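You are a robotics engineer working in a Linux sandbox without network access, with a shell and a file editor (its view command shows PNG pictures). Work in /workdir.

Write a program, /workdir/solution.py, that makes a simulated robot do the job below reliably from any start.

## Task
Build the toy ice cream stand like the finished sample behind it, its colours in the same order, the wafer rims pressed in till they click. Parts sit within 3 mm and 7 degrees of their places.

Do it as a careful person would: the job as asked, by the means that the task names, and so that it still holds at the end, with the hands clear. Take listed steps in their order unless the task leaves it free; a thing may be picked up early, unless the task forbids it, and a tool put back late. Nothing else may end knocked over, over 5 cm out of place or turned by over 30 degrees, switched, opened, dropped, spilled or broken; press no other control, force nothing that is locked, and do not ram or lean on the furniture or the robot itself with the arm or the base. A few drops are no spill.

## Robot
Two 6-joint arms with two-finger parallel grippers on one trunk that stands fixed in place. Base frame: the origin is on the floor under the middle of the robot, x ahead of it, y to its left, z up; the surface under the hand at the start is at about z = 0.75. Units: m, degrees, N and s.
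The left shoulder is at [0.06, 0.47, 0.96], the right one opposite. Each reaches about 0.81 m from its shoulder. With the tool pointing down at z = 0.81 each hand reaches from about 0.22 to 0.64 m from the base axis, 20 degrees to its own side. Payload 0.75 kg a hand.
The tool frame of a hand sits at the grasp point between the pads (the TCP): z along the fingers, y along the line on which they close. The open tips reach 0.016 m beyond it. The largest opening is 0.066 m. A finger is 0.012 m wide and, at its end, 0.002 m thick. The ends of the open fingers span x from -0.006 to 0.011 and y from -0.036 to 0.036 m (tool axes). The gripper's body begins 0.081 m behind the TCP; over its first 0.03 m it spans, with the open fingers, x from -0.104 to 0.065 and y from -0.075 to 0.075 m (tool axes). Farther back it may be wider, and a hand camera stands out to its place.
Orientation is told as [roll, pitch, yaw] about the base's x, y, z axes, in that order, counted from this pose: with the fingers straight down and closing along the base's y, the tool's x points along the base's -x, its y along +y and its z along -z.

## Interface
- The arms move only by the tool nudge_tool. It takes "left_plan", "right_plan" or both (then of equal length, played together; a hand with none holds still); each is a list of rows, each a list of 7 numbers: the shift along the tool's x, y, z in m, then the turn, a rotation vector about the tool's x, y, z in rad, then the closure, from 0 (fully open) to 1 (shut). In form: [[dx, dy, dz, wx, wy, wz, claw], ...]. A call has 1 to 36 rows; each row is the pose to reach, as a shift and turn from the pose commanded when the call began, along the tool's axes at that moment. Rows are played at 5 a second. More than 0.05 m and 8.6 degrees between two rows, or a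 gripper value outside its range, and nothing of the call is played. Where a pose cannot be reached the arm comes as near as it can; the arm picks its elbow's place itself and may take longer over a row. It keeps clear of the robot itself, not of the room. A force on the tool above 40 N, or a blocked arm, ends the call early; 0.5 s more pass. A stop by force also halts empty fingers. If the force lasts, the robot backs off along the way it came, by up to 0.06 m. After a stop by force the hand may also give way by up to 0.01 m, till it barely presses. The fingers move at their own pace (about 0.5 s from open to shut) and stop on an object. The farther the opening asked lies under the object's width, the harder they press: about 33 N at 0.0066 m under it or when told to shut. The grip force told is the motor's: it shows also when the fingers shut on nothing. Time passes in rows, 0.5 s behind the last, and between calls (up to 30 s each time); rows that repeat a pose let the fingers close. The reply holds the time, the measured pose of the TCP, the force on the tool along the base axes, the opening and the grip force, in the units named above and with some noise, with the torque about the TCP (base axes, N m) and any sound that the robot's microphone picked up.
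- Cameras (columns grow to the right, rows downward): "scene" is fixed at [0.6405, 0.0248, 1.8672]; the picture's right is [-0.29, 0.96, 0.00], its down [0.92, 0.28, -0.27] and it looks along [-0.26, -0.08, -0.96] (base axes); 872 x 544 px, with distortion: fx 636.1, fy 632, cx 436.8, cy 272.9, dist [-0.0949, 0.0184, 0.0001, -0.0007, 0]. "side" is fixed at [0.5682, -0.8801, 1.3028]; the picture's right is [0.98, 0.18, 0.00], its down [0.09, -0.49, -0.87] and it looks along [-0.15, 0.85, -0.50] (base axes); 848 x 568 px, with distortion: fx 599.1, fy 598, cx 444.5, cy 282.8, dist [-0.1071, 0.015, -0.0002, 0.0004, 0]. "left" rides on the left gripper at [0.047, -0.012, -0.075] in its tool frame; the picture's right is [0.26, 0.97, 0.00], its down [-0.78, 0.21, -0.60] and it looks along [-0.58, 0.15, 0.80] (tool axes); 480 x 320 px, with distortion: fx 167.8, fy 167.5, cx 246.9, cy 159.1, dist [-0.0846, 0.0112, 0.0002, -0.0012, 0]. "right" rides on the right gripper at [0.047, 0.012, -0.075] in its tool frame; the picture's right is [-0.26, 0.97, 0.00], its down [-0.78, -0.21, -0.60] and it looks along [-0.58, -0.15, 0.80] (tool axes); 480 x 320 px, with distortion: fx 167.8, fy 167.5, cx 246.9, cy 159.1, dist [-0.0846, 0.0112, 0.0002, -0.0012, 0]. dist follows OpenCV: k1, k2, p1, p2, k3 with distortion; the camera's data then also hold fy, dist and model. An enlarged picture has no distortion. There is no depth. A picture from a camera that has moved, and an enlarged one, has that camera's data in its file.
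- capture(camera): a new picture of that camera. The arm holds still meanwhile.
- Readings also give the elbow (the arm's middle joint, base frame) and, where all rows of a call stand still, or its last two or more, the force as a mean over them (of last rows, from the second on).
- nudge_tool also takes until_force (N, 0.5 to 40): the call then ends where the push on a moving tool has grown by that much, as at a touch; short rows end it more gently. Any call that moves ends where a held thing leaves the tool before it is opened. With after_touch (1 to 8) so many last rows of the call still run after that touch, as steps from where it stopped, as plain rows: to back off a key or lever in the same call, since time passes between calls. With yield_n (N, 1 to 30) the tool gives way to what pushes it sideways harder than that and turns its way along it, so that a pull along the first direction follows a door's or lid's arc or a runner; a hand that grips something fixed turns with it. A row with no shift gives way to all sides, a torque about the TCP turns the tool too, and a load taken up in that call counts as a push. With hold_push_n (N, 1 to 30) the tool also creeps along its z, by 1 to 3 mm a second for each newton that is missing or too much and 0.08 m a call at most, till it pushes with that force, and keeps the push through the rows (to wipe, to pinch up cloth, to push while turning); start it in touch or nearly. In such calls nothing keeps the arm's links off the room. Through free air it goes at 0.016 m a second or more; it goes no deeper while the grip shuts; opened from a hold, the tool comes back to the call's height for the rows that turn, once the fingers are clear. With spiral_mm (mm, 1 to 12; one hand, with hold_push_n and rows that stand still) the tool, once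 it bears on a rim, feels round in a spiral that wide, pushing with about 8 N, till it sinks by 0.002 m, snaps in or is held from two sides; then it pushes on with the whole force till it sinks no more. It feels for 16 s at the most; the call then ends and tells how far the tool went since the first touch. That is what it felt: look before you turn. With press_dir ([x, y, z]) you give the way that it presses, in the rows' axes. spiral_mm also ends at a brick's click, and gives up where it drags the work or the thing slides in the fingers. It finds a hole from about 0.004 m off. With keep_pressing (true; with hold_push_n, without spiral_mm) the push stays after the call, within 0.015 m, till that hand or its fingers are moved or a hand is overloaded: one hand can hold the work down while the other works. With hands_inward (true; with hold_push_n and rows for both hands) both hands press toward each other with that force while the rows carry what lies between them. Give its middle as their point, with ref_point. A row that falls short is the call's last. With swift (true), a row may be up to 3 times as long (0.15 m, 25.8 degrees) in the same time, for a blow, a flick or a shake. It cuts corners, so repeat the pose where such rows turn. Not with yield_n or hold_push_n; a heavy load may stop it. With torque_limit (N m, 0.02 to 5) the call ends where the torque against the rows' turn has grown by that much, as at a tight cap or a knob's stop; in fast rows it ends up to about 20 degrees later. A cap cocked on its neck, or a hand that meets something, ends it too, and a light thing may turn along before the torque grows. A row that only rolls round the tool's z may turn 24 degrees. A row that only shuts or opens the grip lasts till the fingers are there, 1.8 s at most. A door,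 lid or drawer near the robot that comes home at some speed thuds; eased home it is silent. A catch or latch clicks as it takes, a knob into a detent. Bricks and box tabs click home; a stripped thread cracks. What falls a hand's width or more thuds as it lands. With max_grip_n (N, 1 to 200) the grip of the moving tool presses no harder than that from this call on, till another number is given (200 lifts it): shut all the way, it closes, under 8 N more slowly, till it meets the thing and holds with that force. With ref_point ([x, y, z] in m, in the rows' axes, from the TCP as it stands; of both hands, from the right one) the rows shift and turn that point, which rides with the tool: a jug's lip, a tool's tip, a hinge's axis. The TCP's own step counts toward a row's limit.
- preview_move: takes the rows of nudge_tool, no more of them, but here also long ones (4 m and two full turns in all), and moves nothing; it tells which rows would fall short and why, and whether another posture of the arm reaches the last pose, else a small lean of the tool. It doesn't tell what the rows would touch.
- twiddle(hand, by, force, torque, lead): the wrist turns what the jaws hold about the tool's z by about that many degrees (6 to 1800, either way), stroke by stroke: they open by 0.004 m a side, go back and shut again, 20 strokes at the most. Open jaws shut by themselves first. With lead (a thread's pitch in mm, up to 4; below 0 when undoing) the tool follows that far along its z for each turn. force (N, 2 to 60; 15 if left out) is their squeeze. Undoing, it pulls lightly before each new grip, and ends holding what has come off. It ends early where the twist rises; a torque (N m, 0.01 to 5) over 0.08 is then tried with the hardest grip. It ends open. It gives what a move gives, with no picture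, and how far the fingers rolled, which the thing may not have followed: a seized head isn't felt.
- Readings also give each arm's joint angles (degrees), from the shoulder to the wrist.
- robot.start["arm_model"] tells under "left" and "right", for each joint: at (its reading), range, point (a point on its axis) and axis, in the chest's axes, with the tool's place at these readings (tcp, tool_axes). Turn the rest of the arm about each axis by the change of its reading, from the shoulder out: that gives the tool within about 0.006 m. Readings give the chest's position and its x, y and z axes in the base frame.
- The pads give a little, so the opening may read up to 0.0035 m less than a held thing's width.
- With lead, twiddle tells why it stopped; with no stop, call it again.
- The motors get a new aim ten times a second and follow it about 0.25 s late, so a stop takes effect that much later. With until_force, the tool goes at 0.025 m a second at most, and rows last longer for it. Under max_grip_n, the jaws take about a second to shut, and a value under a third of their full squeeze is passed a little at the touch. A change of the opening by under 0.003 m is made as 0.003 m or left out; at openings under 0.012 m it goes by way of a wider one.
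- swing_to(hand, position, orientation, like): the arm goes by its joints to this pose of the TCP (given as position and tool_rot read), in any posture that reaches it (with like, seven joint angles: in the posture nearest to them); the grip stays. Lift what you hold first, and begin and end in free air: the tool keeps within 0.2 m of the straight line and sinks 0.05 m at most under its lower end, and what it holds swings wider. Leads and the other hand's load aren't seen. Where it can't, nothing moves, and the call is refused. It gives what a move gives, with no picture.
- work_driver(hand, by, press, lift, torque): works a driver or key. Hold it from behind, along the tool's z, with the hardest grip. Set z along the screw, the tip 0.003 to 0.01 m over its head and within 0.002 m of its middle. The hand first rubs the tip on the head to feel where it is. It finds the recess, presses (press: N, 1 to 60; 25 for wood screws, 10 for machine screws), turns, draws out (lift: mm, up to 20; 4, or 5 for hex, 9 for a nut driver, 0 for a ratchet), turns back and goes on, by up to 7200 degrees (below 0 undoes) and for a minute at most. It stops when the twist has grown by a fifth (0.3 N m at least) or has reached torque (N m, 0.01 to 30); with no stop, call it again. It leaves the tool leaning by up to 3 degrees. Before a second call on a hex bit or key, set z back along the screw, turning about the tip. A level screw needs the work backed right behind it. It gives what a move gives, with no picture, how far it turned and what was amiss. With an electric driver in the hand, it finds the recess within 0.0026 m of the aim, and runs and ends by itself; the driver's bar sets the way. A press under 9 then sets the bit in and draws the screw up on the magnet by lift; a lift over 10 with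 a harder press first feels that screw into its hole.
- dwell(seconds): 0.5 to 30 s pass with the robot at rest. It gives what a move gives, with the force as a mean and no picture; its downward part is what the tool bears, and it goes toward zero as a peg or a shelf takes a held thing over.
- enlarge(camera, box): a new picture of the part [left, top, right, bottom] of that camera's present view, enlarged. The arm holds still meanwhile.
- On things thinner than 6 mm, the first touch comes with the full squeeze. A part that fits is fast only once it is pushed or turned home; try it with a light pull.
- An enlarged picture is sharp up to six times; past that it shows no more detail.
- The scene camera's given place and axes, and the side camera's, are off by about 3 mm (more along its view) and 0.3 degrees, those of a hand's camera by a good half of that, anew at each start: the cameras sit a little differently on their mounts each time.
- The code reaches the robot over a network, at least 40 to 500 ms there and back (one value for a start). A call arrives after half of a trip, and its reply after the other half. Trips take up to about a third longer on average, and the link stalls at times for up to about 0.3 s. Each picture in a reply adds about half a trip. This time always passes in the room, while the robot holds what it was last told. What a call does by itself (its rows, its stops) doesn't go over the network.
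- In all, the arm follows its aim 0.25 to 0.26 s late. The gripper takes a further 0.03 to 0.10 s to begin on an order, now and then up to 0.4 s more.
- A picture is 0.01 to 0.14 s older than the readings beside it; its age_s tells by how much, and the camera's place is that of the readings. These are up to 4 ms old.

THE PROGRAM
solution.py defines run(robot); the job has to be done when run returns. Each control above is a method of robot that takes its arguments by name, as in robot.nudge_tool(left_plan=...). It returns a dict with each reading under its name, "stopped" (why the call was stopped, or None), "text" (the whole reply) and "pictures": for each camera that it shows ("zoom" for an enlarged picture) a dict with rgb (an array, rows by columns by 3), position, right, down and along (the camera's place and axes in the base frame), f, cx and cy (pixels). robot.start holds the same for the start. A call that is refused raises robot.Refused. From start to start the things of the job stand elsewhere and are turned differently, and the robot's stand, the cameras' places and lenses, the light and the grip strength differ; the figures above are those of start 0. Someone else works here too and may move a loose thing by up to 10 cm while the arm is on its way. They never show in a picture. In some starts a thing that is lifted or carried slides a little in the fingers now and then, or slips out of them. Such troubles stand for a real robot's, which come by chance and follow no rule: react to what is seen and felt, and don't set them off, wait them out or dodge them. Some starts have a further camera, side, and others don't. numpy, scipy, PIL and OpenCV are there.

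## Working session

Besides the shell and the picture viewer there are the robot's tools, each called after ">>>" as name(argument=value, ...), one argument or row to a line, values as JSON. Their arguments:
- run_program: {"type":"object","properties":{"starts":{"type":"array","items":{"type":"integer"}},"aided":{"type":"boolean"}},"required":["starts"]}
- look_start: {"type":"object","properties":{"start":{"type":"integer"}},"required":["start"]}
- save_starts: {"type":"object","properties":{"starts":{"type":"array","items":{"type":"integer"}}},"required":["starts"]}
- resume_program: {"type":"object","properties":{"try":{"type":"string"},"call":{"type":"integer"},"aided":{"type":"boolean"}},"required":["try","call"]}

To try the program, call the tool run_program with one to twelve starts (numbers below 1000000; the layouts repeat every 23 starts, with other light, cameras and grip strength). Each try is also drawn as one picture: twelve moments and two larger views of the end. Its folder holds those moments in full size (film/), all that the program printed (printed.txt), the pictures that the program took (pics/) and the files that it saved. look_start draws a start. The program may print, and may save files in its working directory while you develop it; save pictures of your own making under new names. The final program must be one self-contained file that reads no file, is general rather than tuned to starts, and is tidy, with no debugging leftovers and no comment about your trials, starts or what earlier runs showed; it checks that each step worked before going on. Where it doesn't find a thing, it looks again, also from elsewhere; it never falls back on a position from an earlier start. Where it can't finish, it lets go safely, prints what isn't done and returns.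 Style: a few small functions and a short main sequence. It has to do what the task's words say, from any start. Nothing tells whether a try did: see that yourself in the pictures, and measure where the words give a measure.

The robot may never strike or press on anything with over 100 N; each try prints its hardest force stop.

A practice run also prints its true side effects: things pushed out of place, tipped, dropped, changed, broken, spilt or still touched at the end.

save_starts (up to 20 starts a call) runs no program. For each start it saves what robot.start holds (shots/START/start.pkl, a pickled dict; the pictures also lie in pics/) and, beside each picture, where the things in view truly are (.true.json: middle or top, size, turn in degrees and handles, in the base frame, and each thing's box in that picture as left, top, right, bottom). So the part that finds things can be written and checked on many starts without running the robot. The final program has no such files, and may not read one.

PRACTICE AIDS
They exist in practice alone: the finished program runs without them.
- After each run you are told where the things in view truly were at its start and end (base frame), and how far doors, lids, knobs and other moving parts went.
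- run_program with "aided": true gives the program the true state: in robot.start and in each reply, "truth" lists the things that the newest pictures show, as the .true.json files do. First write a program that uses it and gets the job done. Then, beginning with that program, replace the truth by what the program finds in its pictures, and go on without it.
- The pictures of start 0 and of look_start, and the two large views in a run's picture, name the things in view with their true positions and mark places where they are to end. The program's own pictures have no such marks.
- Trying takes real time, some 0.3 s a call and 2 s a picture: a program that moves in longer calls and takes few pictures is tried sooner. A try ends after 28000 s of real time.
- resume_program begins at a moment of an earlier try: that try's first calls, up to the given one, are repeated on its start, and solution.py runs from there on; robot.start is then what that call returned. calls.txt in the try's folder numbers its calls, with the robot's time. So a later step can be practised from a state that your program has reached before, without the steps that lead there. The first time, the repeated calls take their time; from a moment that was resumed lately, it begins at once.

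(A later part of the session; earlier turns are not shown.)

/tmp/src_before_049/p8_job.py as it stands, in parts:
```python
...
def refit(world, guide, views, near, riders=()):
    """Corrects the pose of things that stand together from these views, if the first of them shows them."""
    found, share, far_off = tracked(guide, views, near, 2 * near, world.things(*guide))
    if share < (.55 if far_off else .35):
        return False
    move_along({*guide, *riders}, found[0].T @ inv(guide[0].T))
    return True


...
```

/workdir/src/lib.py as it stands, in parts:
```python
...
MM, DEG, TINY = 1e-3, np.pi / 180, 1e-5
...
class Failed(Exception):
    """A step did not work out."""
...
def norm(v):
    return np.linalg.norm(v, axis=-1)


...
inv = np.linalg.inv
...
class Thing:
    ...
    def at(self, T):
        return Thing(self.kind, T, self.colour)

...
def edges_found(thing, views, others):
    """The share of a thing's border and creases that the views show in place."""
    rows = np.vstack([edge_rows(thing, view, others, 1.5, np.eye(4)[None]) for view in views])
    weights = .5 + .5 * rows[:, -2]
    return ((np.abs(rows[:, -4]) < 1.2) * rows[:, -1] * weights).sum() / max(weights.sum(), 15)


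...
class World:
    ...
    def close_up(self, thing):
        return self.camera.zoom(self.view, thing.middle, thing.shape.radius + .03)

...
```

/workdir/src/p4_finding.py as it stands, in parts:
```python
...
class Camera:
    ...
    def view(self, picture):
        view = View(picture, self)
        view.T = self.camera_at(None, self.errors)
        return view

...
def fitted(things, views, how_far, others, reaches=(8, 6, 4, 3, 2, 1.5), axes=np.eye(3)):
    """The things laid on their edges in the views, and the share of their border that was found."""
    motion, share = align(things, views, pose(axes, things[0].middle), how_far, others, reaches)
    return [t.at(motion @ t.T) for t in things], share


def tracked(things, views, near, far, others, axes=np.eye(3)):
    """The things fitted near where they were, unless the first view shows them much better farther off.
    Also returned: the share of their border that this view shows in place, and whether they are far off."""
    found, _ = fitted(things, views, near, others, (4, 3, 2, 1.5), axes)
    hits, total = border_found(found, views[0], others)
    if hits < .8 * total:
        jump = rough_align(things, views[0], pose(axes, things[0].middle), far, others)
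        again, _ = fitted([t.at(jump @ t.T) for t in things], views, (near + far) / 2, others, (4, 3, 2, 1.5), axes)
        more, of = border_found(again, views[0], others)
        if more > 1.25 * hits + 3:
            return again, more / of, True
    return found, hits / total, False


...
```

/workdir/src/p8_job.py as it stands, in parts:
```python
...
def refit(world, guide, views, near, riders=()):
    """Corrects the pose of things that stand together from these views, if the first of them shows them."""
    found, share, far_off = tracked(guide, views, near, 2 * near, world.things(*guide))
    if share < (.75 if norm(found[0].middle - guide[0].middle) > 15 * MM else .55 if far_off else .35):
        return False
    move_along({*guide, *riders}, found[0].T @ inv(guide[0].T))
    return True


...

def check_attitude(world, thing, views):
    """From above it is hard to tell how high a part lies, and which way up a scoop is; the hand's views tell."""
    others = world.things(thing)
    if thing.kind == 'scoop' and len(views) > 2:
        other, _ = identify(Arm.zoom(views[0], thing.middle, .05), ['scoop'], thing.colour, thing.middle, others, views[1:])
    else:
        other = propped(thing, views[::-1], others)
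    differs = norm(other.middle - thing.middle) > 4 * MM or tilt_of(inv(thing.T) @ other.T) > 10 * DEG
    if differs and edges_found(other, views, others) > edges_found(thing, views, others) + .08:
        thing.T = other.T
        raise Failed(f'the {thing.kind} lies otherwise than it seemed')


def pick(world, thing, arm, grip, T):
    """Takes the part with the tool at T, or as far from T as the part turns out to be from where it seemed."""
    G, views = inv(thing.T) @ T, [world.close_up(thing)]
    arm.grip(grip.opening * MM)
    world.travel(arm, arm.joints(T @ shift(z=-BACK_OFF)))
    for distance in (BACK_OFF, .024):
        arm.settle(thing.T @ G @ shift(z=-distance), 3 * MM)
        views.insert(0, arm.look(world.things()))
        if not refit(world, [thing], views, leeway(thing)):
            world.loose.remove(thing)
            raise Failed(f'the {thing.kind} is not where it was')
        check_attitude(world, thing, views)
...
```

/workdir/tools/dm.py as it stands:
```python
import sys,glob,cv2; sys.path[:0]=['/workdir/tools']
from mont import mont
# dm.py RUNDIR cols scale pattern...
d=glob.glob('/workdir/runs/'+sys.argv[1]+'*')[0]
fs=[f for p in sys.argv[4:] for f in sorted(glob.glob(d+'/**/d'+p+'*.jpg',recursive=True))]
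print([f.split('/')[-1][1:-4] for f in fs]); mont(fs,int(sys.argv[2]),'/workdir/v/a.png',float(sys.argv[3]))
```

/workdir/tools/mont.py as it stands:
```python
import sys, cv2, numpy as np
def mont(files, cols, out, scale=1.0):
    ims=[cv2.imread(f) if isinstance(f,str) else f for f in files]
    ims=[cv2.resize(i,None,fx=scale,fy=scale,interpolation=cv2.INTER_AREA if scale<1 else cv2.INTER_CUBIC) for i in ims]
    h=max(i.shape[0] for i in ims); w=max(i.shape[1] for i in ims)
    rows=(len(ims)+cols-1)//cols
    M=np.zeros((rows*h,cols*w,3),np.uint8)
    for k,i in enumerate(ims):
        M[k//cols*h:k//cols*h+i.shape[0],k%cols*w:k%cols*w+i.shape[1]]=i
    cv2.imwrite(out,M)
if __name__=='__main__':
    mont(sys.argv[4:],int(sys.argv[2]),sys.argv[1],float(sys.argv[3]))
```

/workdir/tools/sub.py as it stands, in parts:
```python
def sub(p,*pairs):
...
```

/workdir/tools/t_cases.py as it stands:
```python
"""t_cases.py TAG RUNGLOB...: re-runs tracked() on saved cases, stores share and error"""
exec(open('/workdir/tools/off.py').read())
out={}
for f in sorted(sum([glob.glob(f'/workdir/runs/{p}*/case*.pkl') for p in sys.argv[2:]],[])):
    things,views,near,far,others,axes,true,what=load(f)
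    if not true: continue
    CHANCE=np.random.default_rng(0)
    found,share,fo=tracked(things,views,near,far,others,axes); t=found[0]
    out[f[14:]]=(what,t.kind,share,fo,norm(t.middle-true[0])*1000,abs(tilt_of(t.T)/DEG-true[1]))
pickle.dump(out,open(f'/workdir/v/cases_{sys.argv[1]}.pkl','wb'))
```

>>> run_program(
  starts=[79,85,88,89,90],
  aided=true,
)

```text
start 79: the program ran to its end; ended at 1335 s after 779 calls; force stops 0; side effects: none; picture: runs/056_start79/film.png
truly, at the start (base frame, m): stand base middle [0.507, -0.05, 0.758], turned -90.0 degrees; cone deck middle [0.632, -0.152, 0.755], turned 92.0 degrees; stand pillar middle [0.368, -0.399, 0.79], turned -32.0 degrees; stand pillar middle [0.391, -0.014, 0.79], turned 123.0 degrees; wafer cone middle [0.637, 0.045, 0.762], turned 53.0 degrees; ice cream scoop middle [0.567, -0.551, 0.776], turned -153.0 degrees; wafer cone middle [0.429, 0.019, 0.762], turned -138.0 degrees; ice cream scoop middle [0.451, -0.334, 0.776], turned 78.0 degrees; wafer cone middle [0.357, 0.38, 0.762], turned 132.0 degrees; ice cream scoop middle [0.335, -0.112, 0.776], turned -112.0 degrees; wafer rim middle [0.433, 0.349, 0.758], turned -104.0 degrees; wafer rim middle [0.318, 0.167, 0.758], turned -174.0 degrees; wafer rim middle [0.406, 0.181, 0.758], turned -63.0 degrees; peg board middle [0.537, -0.35, 0.759], turned -90.0 degrees; wooden cone stand middle [0.537, 0.25, 0.783], turned -90.0 degrees
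truly, at the end (base frame, m): stand base middle [0.507, -0.049, 0.758], turned -90.0 degrees; cone deck middle [0.507, -0.05, 0.823], turned 90.0 degrees; stand pillar middle [0.507, -0.158, 0.794], turned 30.0 degrees; stand pillar middle [0.507, 0.058, 0.794], turned -150.0 degrees; wafer cone middle [0.507, -0.118, 0.811], turned -90.0 degrees; ice cream scoop middle [0.507, 0.018, 0.867], turned -3.0 degrees; wafer cone middle [0.507, -0.05, 0.811], turned -30.0 degrees; ice cream scoop middle [0.507, -0.051, 0.867], turned -71.0 degrees; wafer cone middle [0.507, 0.018, 0.811], turned 30.0 degrees; ice cream scoop middle [0.507, -0.118, 0.867], turned -100.0 degrees; wafer rim middle [0.507, -0.05, 0.846], turned -89.0 degrees; wafer rim middle [0.507, -0.118, 0.846], turned -153.0 degrees; wafer rim middle [0.507, 0.018, 0.846], turned -150.0 degrees; crocodile tail middle [0.324, -0.7, 0.77], turned -94.0 degrees; crocodile back middle [0.427, -0.69, 0.768], turned -88.0 degrees; crocodile head middle [0.523, -0.7, 0.768], turned -85.0 degrees
Trying again: the right hand cannot get there
Trying again: the deck is not where it was
Trying again: the deck is not where it was
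Trying again: the right hand is held up
The stand is built.
END calls 779 clock 1333.9 cpu 213

start 85: the program ran to its end; ended at 1205 s after 717 calls; force stops 0; side effects: none; picture: runs/056_start85/film.png
truly, at the start (base frame, m): stand base middle [0.466, 0.065, 0.758], turned -80.0 degrees; cone deck middle [0.302, -0.08, 0.755], turned -100.0 degrees; stand pillar middle [0.418, -0.114, 0.79], turned -157.0 degrees; stand pillar middle [0.66, -0.267, 0.79], turned 64.0 degrees; wafer cone middle [0.316, 0.414, 0.762], turned -149.0 degrees; ice cream scoop middle [0.365, -0.31, 0.776], turned 120.0 degrees; wafer cone middle [0.507, 0.198, 0.762], turned 66.0 degrees; ice cream scoop middle [0.664, -0.181, 0.776], turned 86.0 degrees; wafer cone middle [0.351, 0.206, 0.762], turned -108.0 degrees; ice cream scoop middle [0.589, -0.153, 0.776], turned 74.0 degrees; wafer rim middle [0.377, 0.468, 0.758], turned 33.0 degrees; wafer rim middle [0.346, 0.292, 0.758], turned -116.0 degrees; wafer rim middle [0.305, 0.217, 0.758], turned -99.0 degrees; wooden cone stand middle [0.487, 0.35, 0.783], turned -90.0 degrees; peg board middle [0.487, -0.25, 0.759], turned -90.0 degrees; approved sample middle [0.702, 0.05, 0.846], turned -90.0 degrees
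truly, at the end (base frame, m): stand base middle [0.465, 0.062, 0.758], turned -80.0 degrees; cone deck middle [0.466, 0.062, 0.823], turned -80.0 degrees; stand pillar middle [0.448, 0.168, 0.794], turned -80.0 degrees; stand pillar middle [0.484, -0.044, 0.794], turned 160.0 degrees; wafer cone middle [0.454, 0.129, 0.811], turned 100.0 degrees; ice cream scoop middle [0.454, 0.129, 0.867], turned -86.0 degrees; wafer cone middle [0.466, 0.062, 0.811], turned -140.0 degrees; ice cream scoop middle [0.466, 0.061, 0.867], turned 156.0 degrees; wafer cone middle [0.477, -0.005, 0.811], turned -20.0 degrees; ice cream scoop middle [0.478, -0.005, 0.866], turned 118.0 degrees; wafer rim middle [0.454, 0.129, 0.846], turned -80.0 degrees; wafer rim middle [0.477, -0.005, 0.846], turned 160.0 degrees; wafer rim middle [0.466, 0.062, 0.846], turned -20.0 degrees; crocodile tail middle [0.274, -0.6, 0.77], turned -94.0 degrees; crocodile back middle [0.377, -0.59, 0.768], turned -88.0 degrees; wheel axle middle [0.257, -0.79, 0.772], turned -86.0 degrees
Trying again: the scoop is not where it was
The stand is built.
END calls 717 clock 1202.9 cpu 192

start 88: the program ran to its end; ended at 1441 s after 740 calls; force stops 0; side effects: none; picture: runs/056_start88/film.png
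truly, at the start (base frame, m): stand base middle [0.533, -0.011, 0.758], turned -93.0 degrees; cone deck middle [0.373, -0.014, 0.755], turned -78.0 degrees; stand pillar middle [0.43, -0.249, 0.79], turned -102.0 degrees; stand pillar middle [0.335, -0.187, 0.79], turned -90.0 degrees; wafer cone middle [0.637, 0.33, 0.762], turned -29.0 degrees; ice cream scoop middle [0.418, -0.366, 0.776], turned 59.0 degrees; wafer cone middle [0.366, 0.204, 0.762], turned 114.0 degrees; ice cream scoop middle [0.417, -0.452, 0.776], turned -129.0 degrees; wafer cone middle [0.598, -0.107, 0.762], turned -17.0 degrees; ice cream scoop middle [0.613, -0.198, 0.776], turned 177.0 degrees; wafer rim middle [0.385, 0.348, 0.758], turned 6.0 degrees; wafer rim middle [0.376, 0.254, 0.758], turned -76.0 degrees; wafer rim middle [0.391, 0.169, 0.758], turned -61.0 degrees; wooden cone stand middle [0.577, 0.253, 0.783], turned -63.0 degrees; peg board middle [0.537, -0.35, 0.759], turned -90.0 degrees
truly, at the end (base frame, m): stand base middle [0.531, -0.012, 0.758], turned -93.0 degrees; cone deck middle [0.531, -0.012, 0.823], turned -93.0 degrees; stand pillar middle [0.526, -0.119, 0.794], turned -33.0 degrees; stand pillar middle [0.536, 0.096, 0.794], turned 27.0 degrees; wafer cone middle [0.531, -0.012, 0.811], turned 147.0 degrees; ice cream scoop middle [0.535, 0.056, 0.867], turned 136.0 degrees; wafer cone middle [0.534, 0.056, 0.811], turned -153.0 degrees; ice cream scoop middle [0.531, -0.012, 0.867], turned -44.0 degrees; wafer cone middle [0.528, -0.08, 0.811], turned 87.0 degrees; ice cream scoop middle [0.528, -0.08, 0.867], turned 131.0 degrees; wafer rim middle [0.528, -0.08, 0.846], turned 30.0 degrees; wafer rim middle [0.534, 0.056, 0.846], turned -153.0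 degrees; wafer rim middle [0.531, -0.012, 0.846], turned -153.0 degrees; crocodile tail middle [0.324, -0.7, 0.77], turned -94.0 degrees; crocodile back middle [0.427, -0.69, 0.768], turned -88.0 degrees; end cap middle [0.458, 0.685, 0.76], turned -90.0 degrees
The stand is built.
END calls 740 clock 1438.3 cpu 159

start 89: the program ran to its end; ended at 1112 s after 697 calls; force stops 0; side effects: none; picture: runs/056_start89/film.png
truly, at the start (base frame, m): stand base middle [0.588, 0.083, 0.758], turned -113.0 degrees; cone deck middle [0.396, 0.037, 0.755], turned -91.0 degrees; stand pillar middle [0.253, -0.049, 0.79], turned 67.0 degrees; stand pillar middle [0.444, -0.175, 0.79], turned 113.0 degrees; wafer cone middle [0.521, 0.133, 0.762], turned 73.0 degrees; ice cream scoop middle [0.701, -0.226, 0.776], turned 9.0 degrees; wafer cone middle [0.35, 0.121, 0.768], turned 115.0 degrees; ice cream scoop middle [0.416, -0.249, 0.776], turned 81.0 degrees; wafer cone middle [0.418, 0.373, 0.771], turned 1.0 degrees; ice cream scoop middle [0.711, -0.323, 0.776], turned 119.0 degrees; wafer rim middle [0.421, 0.425, 0.758], turned -65.0 degrees; wafer rim middle [0.298, 0.255, 0.758], turned -63.0 degrees; wafer rim middle [0.391, 0.273, 0.758], turned -83.0 degrees; wooden cone stand middle [0.537, 0.35, 0.783], turned -90.0 degrees; peg board middle [0.537, -0.25, 0.759], turned -90.0 degrees; approved sample middle [0.752, 0.05, 0.846], turned -90.0 degrees
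truly, at the end (base frame, m): stand base middle [0.585, 0.081, 0.758], turned -113.0 degrees; cone deck middle [0.586, 0.081, 0.823], turned -113.0 degrees; stand pillar middle [0.628, 0.18, 0.794], turned 127.0 degrees; stand pillar middle [0.543, -0.019, 0.794], turned -173.0 degrees; wafer cone middle [0.56, 0.018, 0.811], turned -113.0 degrees; ice cream scoop middle [0.613, 0.143, 0.867], turned -159.0 degrees; wafer cone middle [0.613, 0.143, 0.811], turned 127.0 degrees; ice cream scoop middle [0.586, 0.081, 0.867], turned 103.0 degrees; wafer cone middle [0.586, 0.081, 0.811], turned -173.0 degrees; ice cream scoop middle [0.56, 0.018, 0.867], turned 137.0 degrees; wafer rim middle [0.586, 0.081, 0.846], turned -172.0 degrees; wafer rim middle [0.56, 0.018, 0.846], turned 67.0 degrees; wafer rim middle [0.613, 0.143, 0.846], turned 127.0 degrees; crocodile tail middle [0.324, -0.6, 0.77], turned -94.0 degrees; crocodile back middle [0.427, -0.59, 0.768], turned -88.0 degrees; wheel axle middle [0.307, -0.79, 0.772], turned -86.0 degrees
The stand is built.
END calls 697 clock 1111.0 cpu 170

start 90: the program ran to its end; ended at 990 s after 548 calls; force stops 0; side effects: none; picture: runs/056_start90/film.png
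truly, at the start (base frame, m): stand base middle [0.484, -0.061, 0.758], turned -89.0 degrees; cone deck middle [0.371, -0.027, 0.755], turned -90.0 degrees; stand pillar middle [0.249, -0.11, 0.79], turned -13.0 degrees; stand pillar middle [0.341, -0.314, 0.79], turned -53.0 degrees; wafer cone middle [0.556, 0.414, 0.762], turned 168.0 degrees; ice cream scoop middle [0.435, -0.464, 0.776], turned -41.0 degrees; wafer cone middle [0.257, -0.025, 0.762], turned 58.0 degrees; ice cream scoop middle [0.39, -0.226, 0.776], turned -93.0 degrees; wafer cone middle [0.398, -0.043, 0.772], turned 110.0 degrees; ice cream scoop middle [0.617, -0.088, 0.776], turned 92.0 degrees; wafer rim middle [0.436, 0.362, 0.758], turned -176.0 degrees; wafer rim middle [0.379, 0.205, 0.758], turned -90.0 degrees; wafer rim middle [0.296, 0.052, 0.758], turned -50.0 degrees; wooden cone stand middle [0.537, 0.25, 0.783], turned -90.0 degrees; peg board middle [0.537, -0.35, 0.759], turned -90.0 degrees; approved sample middle [0.752, -0.05, 0.846], turned -90.0 degrees
truly, at the end (base frame, m): stand base middle [0.483, -0.06, 0.758], turned -89.0 degrees; cone deck middle [0.484, -0.059, 0.823], turned -89.0 degrees; stand pillar middle [0.481, 0.048, 0.794], turned 91.0 degrees; stand pillar middle [0.486, -0.168, 0.794], turned -89.0 degrees; wafer cone middle [0.482, 0.009, 0.811], turned -29.0 degrees; ice cream scoop middle [0.483, 0.009, 0.867], turned 58.0 degrees; wafer cone middle [0.484, -0.059, 0.811], turned 151.0 degrees; ice cream scoop middle [0.484, -0.059, 0.866], turned -21.0 degrees; wafer cone middle [0.485, -0.127, 0.811], turned 31.0 degrees; ice cream scoop middle [0.486, -0.127, 0.867], turned 8.0 degrees; wafer rim middle [0.484, -0.059, 0.846], turned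 -149.0 degrees; wafer rim middle [0.482, 0.009, 0.846], turned 151.0 degrees; wafer rim middle [0.485, -0.127, 0.846], turned 151.0 degrees; crocodile tail middle [0.324, -0.7, 0.77], turned -94.0 degrees; crocodile back middle [0.427, -0.69, 0.768], turned -88.0 degrees; end cap middle [0.458, 0.685, 0.76], turned -90.0 degrees
The stand is built.
END calls 548 clock 987.8 cpu 168
```

```bash
cd /workdir; grep -E -B7 -A2 "^Trying" runs/056_start79/log.txt | grep -v "^      #.* at " | cut -c1-300; echo ======; grep -E -B7 -A4 "^Trying" runs/056_start85/log.txt | cut -c1-200
```

```text
   #175 survey new: [] missing []
      TRUE base [0.507, -0.049, 0.758] -90.0 pi(108,1,44;0,0) pi(-107,-1,44;0,0)
#175 t=311 cpu=88 PICK deck teal [ 630.7 -149.7  755. ] tilt 0 right usual [34  5  0  0 -1 30] w 55.8 tool 30 q [15.4 68.2 36.  34.9 67.6 94.3]
      settle [2.5 3.9 3. ][ 0.4 -0.2  0.3] [-1.6 -4.1 -8. ][-0.2  1.  -0.6] [-1.2 -1.1 -1.6][0.1 0.  0. ]
   #181 refit deck [17.9  5.2 -0. ][ 0.  -0.  -0.2] share 0.81 FAR  ERR[-1.6 69.7  0.1] 0.0 0.7 !!
      propped deck 2 edges 0.27 ERR[-1.6 69.7  0.1] 0.0 0.7 !! cpu 0.6
      HELD [-19.7 -21.6  25.1][ 0.1 -0.   0.2] q [12.7 60.3 42.9 35.  69.7 92.4] want [ 14.3  78.6  10.9  33.2  80.7 101.1] F [ 8.4  1.  -2.2]
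Trying again: the right hand cannot get there
      above deck False 0.00
   #223 survey new: [('deck', [650.0, -215.0, 755.0], 0)] missing []
      TRUE base [0.507, -0.049, 0.758] -90.0 pi(108,1,44;0,0) pi(-107,-1,44;0,0)
#223 t=405 cpu=94 PICK deck teal [ 650.1 -214.7  755. ] tilt 0 right usual [68.   5.   0.   0.   0.5 20. ] w 55.8 tool 20 q [ 9.  68.1 33.3 24.4 73.6 93.1]
   #228 refit deck [ 0.  0. -0.][0. 0. 0.] share 0.04  BAD ERR[-0.1 -0.5  0.1] 0.0 0.4
Trying again: the deck is not where it was
      above deck False 0.00
   #270 survey new: [('deck', [650.0, -215.0, 755.0], 0)] missing []
      TRUE base [0.507, -0.049, 0.758] -90.0 pi(108,1,44;0,0) pi(-107,-1,44;0,0)
#270 t=499 cpu=98 PICK deck teal [ 650.1 -214.7  755. ] tilt 0 right usual [92.   5.   0.   0.   0.5 20. ] w 55.8 tool 20 q [ 6.7 66.6 36.2 24.6 73.  90.4]
      settle [-1.9 11.1  2.5][ 0.5 -0.1  0.4] [ 1.2 -5.7 -0.4][-0.2  0.1 -0.4] [-1.7 -1.2 -6.6][-0.2  0.7 -0.2] [-2.3  0.2 -6. ][0.2 0.5 0.2] [ 0.9  0.  -0. ][ 0.1 -0.4  0. ]
   #278 refit deck [0. 0. 0.][ 0. -0.  0.] share 0.56   ERR[-0.1 -0.4  0.1] 0.0 0.4
      settle [ -0.1 -10.9  28.6][ 0.1 -0.6  0. ] [ 0.5 -0.6  4.4][ 0.1 -0.5  0.1] [ 0.2 -0.6  1.2][ 0.1 -0.2  0.1]
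   #281 refit deck [0. 0. 0.][-0. -0.  0.] share 0.06  BAD ERR[-0.1 -0.4  0.1] 0.0 0.4
Trying again: the deck is not where it was
      above deck False 0.00
      propped scoop 17 edges 0.58 ERR[-0.2 -0.2 -0.1] 0.0 - cpu 1.1
--
      TRUE base [0.507, -0.049, 0.758] -90.0 pi(108,1,44;0,0) pi(-107,-1,44;0,0)
#332 t=597 cpu=133 PICK deck teal [ 650.1 -214.7  755. ] tilt 0 right usual [-68   5   0   0  -1 -30] w 55.8 tool 30 q [  6.1  67.6  36.6  35.1  72.  -93.5]
      settle [-3.   3.9  1. ][0.1 0.2 0.2] [ 2.7 -3.9 -0.8][ 0.1 -0.3 -0.4] [-2.  -0.2 -5.7][-0.1  0.6  0.1] [ 0.5  1.2 -0.6][ 0.2 -0.1  0.2]
   #339 refit deck [0. 0. 0.][ 0. -0. -0.] share 0.63   ERR[-0.1 -0.4  0.1] 0.0 0.5
      propped deck 2 edges 0.76 ERR[-0.1 -0.4  0.1] 0.0 0.5 -> 0.90 ERR[0.  0.2 2.1] 2.6 0.5 cpu 0.7
   #341 refit deck [0.5 1.8 0.1][-0.   0.   0.4] share 1.00 FAR  ERR[0.4 1.4 0.2] 0.0 0.9
      HELD [ 2.8 -0.8  8.5][ 0.3 -0.8 -0.2] [ 8.9  0.9 23.8][ 0.6 -2.3  0.1] [ 4.8  1.2 12.3][-0.  -1.3 -0. ] q [  6.3  67.7  34.   34.7  73.2 -92.9] want [  6.2  68.5  34.8  34.9  73.  -93.2] F [-18.   -2.8   9.2]
Trying again: the right hand is held up
      above deck False 0.00
   #386 survey new: [('deck', [649.0, -215.0, 755.0], 0)] missing []
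======
   sits_at True [ 1.3 -0.9 -0.3][  -0.7   -0.2 -120.3]
      above scoop True 0.54
   #576 survey new: [] missing []
      TRUE base [0.465, 0.062, 0.758] -80.0 de(1,1,73;0,0) pi(-107,2,44;0,0) pi(109,-1,44;-1,0) co(-67,1,61;0,0) sc(-67,1,117;-6,0) co(1,1,61;0,0) co(69,0,61;0,0) ri(-67,1,96;0,0) ri(69,0,96;0,0) ri(1
#576 t=944 cpu=157 PICK scoop green [ 664.9 -181.9  775.8] tilt 0 right usual [ 0 26  0  0  7 30] w 48.0 tool 30 q [  28.4   58.1   53.3  -14.7   41.3 -144.6]
      settle [-4.5  8.   2.2][0.5 0.3 0.2] [ 1.9 -3.1  0.2][ 0.4 -0.1  0.2] [-1.3 -0.1 -0.1][-0.2  0.3  0.4]
   #582 refit scoop [ 0. -0.  0.][ 0. -0.  0.] share 0.00  BAD ERR[41.7 64.5  2.9] -97.0 - !!
Trying again: the scoop is not where it was
      above scoop False 0.00
   #624 survey new: [('scoop', [623.0, -246.0, 774.0], 116)] missing []
      TRUE base [0.465, 0.062, 0.758] -80.0 de(1,1,73;0,0) pi(-107,2,44;0,0) pi(109,-1,44;-1,0) co(-67,1,61;0,0) sc(-67,1,117;-6,0) co(1,1,61;0,0) co(69,0,61;0,0) ri(-67,1,96;0,0) ri(69,0,96;0,0) ri(1
#624 t=1045 cpu=172 PICK scoop green [ 622.7 -245.8  774.3] tilt 116 right usual [  0  26   0   0   7 130] w 48.0 tool 19 q [ 21.3  48.9  68.5   0.1  42.8 142.2]
```

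```bash
cd /workdir && sed -n '/^#332/,/^#4[3-9]/p' runs/056_start79/log.txt | cut -c1-250 | head -30; python tools/dm.py 056_start79 3 0.65 0181 0228 0278 0281 0339 0341
```

```text
#332 t=597 cpu=133 PICK deck teal [ 650.1 -214.7  755. ] tilt 0 right usual [-68   5   0   0  -1 -30] w 55.8 tool 30 q [  6.1  67.6  36.6  35.1  72.  -93.5]
      settle [-3.   3.9  1. ][0.1 0.2 0.2] [ 2.7 -3.9 -0.8][ 0.1 -0.3 -0.4] [-2.  -0.2 -5.7][-0.1  0.6  0.1] [ 0.5  1.2 -0.6][ 0.2 -0.1  0.2]
   #339 refit deck [0. 0. 0.][ 0. -0. -0.] share 0.63   ERR[-0.1 -0.4  0.1] 0.0 0.5
      propped deck 2 edges 0.76 ERR[-0.1 -0.4  0.1] 0.0 0.5 -> 0.90 ERR[0.  0.2 2.1] 2.6 0.5 cpu 0.7
   #341 refit deck [0.5 1.8 0.1][-0.   0.   0.4] share 1.00 FAR  ERR[0.4 1.4 0.2] 0.0 0.9
      HELD [ 2.8 -0.8  8.5][ 0.3 -0.8 -0.2] [ 8.9  0.9 23.8][ 0.6 -2.3  0.1] [ 4.8  1.2 12.3][-0.  -1.3 -0. ] q [  6.3  67.7  34.   34.7  73.2 -92.9] want [  6.2  68.5  34.8  34.9  73.  -93.2] F [-18.   -2.8   9.2]
Trying again: the right hand is held up
      above deck False 0.00
   #386 survey new: [('deck', [649.0, -215.0, 755.0], 0)] missing []
      TRUE base [0.507, -0.049, 0.758] -90.0 pi(108,1,44;0,0) pi(-107,-1,44;0,0)
#386 t=730 cpu=140 PICK deck teal [ 648.9 -215.3  755. ] tilt 0 right usual [-68   5   0   0  -1 -30] w 55.8 tool 30 q [  6.1  66.   39.9  35.3  70.2 -93.6]
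      settle [ 1.2  2.7 -1.5][ 0.1  0.2 -0.2] [ -2.   -5.  -10.1][ 0.2  0.8 -0.4] [-1.4 -1.1 -2.1][0.3 0.2 0.2]
   #392 refit deck [0. 0. 0.][ 0.  0. -0.] share 0.75   ERR[-0.3 -0.1  0.1] 0.0 -0.5
      propped deck 2 edges 0.80 ERR[-0.3 -0.1  0.1] 0.0 -0.5 -> 0.93 ERR[-0.2  0.5  2.1] 2.3 -0.5 cpu 0.8
      settle [ -0.5 -15.1  25.9][0.2 0.1 0.2] [ 3.6  1.3 10. ][ 0.3 -1.3  0.1] [-1.2  0.6  2.1][ 0.2 -0.   0.2]
   #395 refit deck [0.  0.1 0.1][ 0. -0.  0.] share 0.80   ERR[-0.2 -0.   0.2] 0.0 -0.5
      propped deck 3 edges 0.81 ERR[-0.2 -0.   0.2] 0.0 -0.5 -> 0.91 ERR[-0.2  0.4  1.6] 1.0 -0.5 cpu 0.9
      settle [-1.4 -0.7  3.6][0.1 0.1 0. ] [ 0.2 -0.4  2. ][ 0.2 -0.1  0.1] [ 0.  -0.2  0.3][ 0.2 -0.   0.1]
   #399 shut (7,) 55.7
   #400 shut (200,) 55.2
   #402 in_hand gap 55.2/55.8 [-0.9  0.6  0.4][ 0.  -0.3  0.1] share 0.98  ERR[0.6 1.  1. ] 0.0 0.2
#402 PUT base [505.5 -45.2 817.7]
   #406 in_hand gap 55.2/55.8 [ 0. -0. -0.][-0.2  0.   0.1] share 0.97  ERR[-0.   0.1  0.8] 0.3 -0.5
   #406 refit base [-0.8  0.   0. ][-0.   0.   0.3] share 0.90   ERR[-1.3  0.5 -0.2] 0.0 0.7
   #406 lower q [ 27.9  36.4  76.8  35.9  53.1 -78.5] tool 30
      #407 at [ 0.5 -1.4 16.4][-0.3  0.1 -0.3] F [0.3 0.6 1.9]
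      #408 at [ 0.4  0.2 18.1][ 0.3  0.  -0.1] F [-1.7 -0.7  0.2]
      #409 at [-0.3 -0.   0.6][ 0.3 -0.2 -0. ] F [-5.8 -3.7  5.9]
   #410 in_hand gap 55.2/55.8 [-0.1  0.   0. ][ 0.   0.1 -0. ] share 0.96  ERR[-0.4  1.1  0.4] 0.2 -0.3
   #410 refit base [-0.2  0.1  0. ][-0.   0.   0.1] share 0.73   ERR[-1.5  0.6 -0.2] 0.0 0.9
['0181_refit_deck', '0228_refit_deck', '0278_refit_deck', '0281_refit_deck', '0339_refit_deck', '0341_refit_deck']
```

View /workdir/v/a.png

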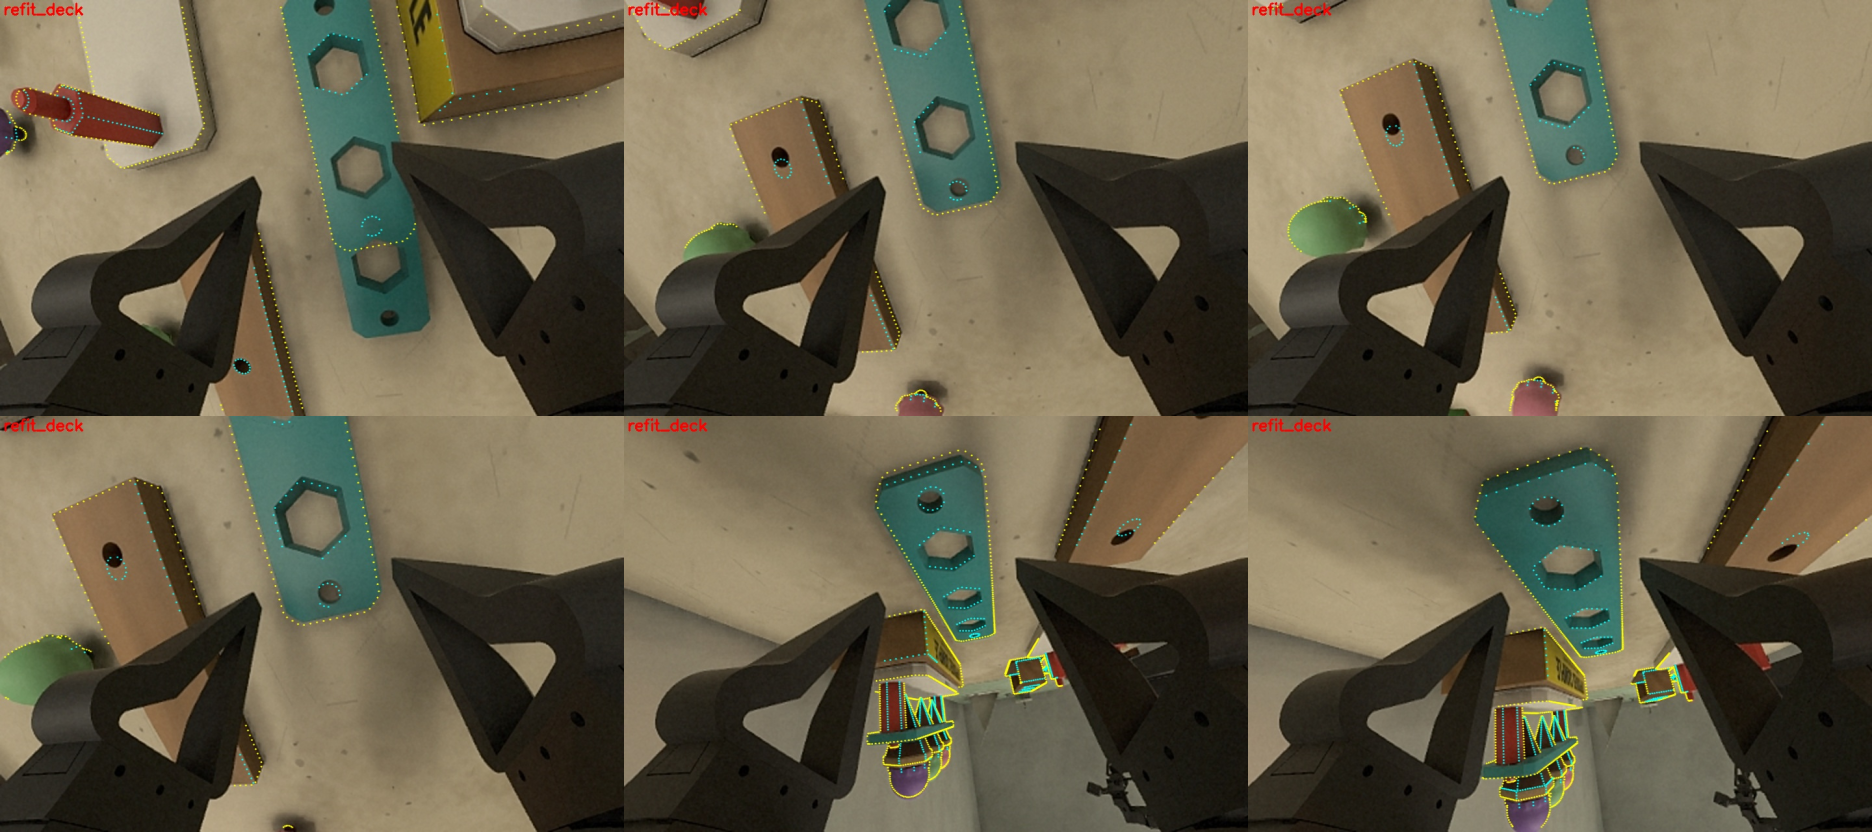

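```bash
cd /workdir && export OMP_NUM_THREADS=1 OPENBLAS_NUM_THREADS=1 && (python tools/t_cases.py old 054 055 056 > /tmp/old.txt 2>&1; echo done) && python - <<'E'
import sys; sys.path.insert(0,'tools')
from sub import sub
sub('src/p4_finding.py',
('''    """The things fitted near where they were, unless the first view shows them much better farther off.
''','''    """The things fitted near where they were, unless the first view's camera shows them much better farther off.
'''),
("""        again, _ = fitted([t.at(jump @ t.T) for t in things], views, (near""","""        views = [view for view in views if view.camera is views[0].camera]
        again, _ = fitted([t.at(jump @ t.T) for t in things], views, (near"""))
sub('src/p8_job.py',("(.75 if norm(found[0].middle - guide[0].middle) > 15 * MM else .55 if far_off else .35)","(.55 if far_off else .35)"),
("edges_found(other, views, others) > edges_found(thing, views, others) + .08","edges_found(other, views[:-1], others) > edges_found(thing, views[:-1], others) + .08"),
("""    G, views = inv(thing.T) @ T, [world.close_up(thing)]
""","""    G, spot, views = inv(thing.T) @ T, thing.middle, [world.close_up(thing)]
"""),
("""        check_attitude(world, thing, views)
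""","""        if norm(thing.middle - spot) > 12 * MM:
            raise Failed(f'the {thing.kind} has been moved')
        check_attitude(world, thing, views)
"""))
E
python tools/t_cases.py new 054 055 056; cat tools/t_cmp.py
```

```text
done
import pickle,sys,numpy as np,collections
A,B=[pickle.load(open(f'/workdir/v/cases_{t}.pkl','rb')) for t in sys.argv[1:3]]
g=collections.defaultdict(list)
for k in A: g[A[k][:2]].append(k)
for key,ks in sorted(g.items()):
    for name,D in (('old',A),('new',B)):
        a=np.array([D[k][2:] for k in ks],float); bad=(a[:,2]>3)|(a[:,3]>5)
        print(*key,name,len(a),'good share',np.percentile(a[~bad,0],[0,2,10,50]).round(2),'err',np.percentile(a[~bad,2],[50,95]).round(2),'far',int(a[:,1].sum()),'bad',bad.sum(),'bad accepted',(bad&(a[:,0]>np.where(a[:,1],.55,.35))).sum())
```

```bash
cd /workdir && export OMP_NUM_THREADS=1 OPENBLAS_NUM_THREADS=1 && python tools/t_cmp.py old new | tail -40; wc -l src/*.py; ls runs | tail -12
```

```text
hand cone old 180 good share [0.5  0.71 0.79 0.97] err [1.25 2.28] far 5 bad 4 bad accepted 2
hand cone new 180 good share [0.5  0.71 0.79 0.97] err [1.25 2.28] far 5 bad 4 bad accepted 2
hand deck old 63 good share [0.87 0.94 0.97 1.  ] err [0.86 1.49] far 0 bad 0 bad accepted 0
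hand deck new 63 good share [0.87 0.94 0.97 1.  ] err [0.86 1.49] far 0 bad 0 bad accepted 0
hand pillar old 107 good share [0.53 0.77 0.87 1.  ] err [0.99 1.93] far 0 bad 0 bad accepted 0
hand pillar new 107 good share [0.53 0.77 0.87 1.  ] err [0.99 1.93] far 0 bad 0 bad accepted 0
hand rim old 149 good share [0.7  0.84 0.9  0.98] err [1.05 1.79] far 0 bad 0 bad accepted 0
hand rim new 149 good share [0.7  0.84 0.9  0.98] err [1.05 1.79] far 0 bad 0 bad accepted 0
hand scoop old 140 good share [0.45 0.5  0.66 0.92] err [1.18 1.89] far 2 bad 1 bad accepted 1
hand scoop new 140 good share [0.45 0.5  0.66 0.92] err [1.18 1.89] far 2 bad 1 bad accepted 1
refit base old 142 good share [0.   0.05 0.23 0.84] err [0.79 1.59] far 0 bad 0 bad accepted 0
refit base new 142 good share [0.   0.05 0.23 0.84] err [0.79 1.59] far 0 bad 0 bad accepted 0
refit cone old 191 good share [0.26 0.62 0.8  0.97] err [0.92 1.83] far 11 bad 6 bad accepted 6
refit cone new 191 good share [0.59 0.7  0.84 0.97] err [0.92 1.92] far 21 bad 2 bad accepted 2
refit deck old 507 good share [0.04 0.57 0.69 0.86] err [0.83 1.87] far 10 bad 19 bad accepted 10
refit deck new 507 good share [0.27 0.58 0.69 0.86] err [0.84 1.93] far 19 bad 19 bad accepted 12
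refit pillar old 102 good share [0.65 0.72 0.84 0.98] err [0.45 1.19] far 0 bad 0 bad accepted 0
refit pillar new 102 good share [0.65 0.72 0.84 0.98] err [0.45 1.19] far 0 bad 0 bad accepted 0
refit rim old 123 good share [0.46 0.61 0.75 0.95] err [0.76 1.65] far 2 bad 0 bad accepted 0
refit rim new 123 good share [0.72 0.74 0.83 0.96] err [0.78 1.71] far 11 bad 0 bad accepted 0
refit scoop old 139 good share [0.35 0.48 0.69 0.85] err [0.6  1.87] far 3 bad 3 bad accepted 2
refit scoop new 139 good share [0.4  0.52 0.73 0.87] err [0.64 1.84] far 10 bad 2 bad accepted 1
    88 src/geo0.py
    62 src/kin0.py
  2000 src/lib.py
   290 src/p1_geometry.py
   263 src/p2_pictures.py
   231 src/p3_arm.py
   229 src/p4_finding.py
    58 src/p5_calibration.py
   255 src/p6_planning.py
   241 src/p7_world.py
   433 src/p8_job.py
  4150 total
054_start77
054_start78
055_start75
055_start79
055_start80
055_start82
055_start83
056_start79
056_start85
056_start88
056_start89
056_start90
```

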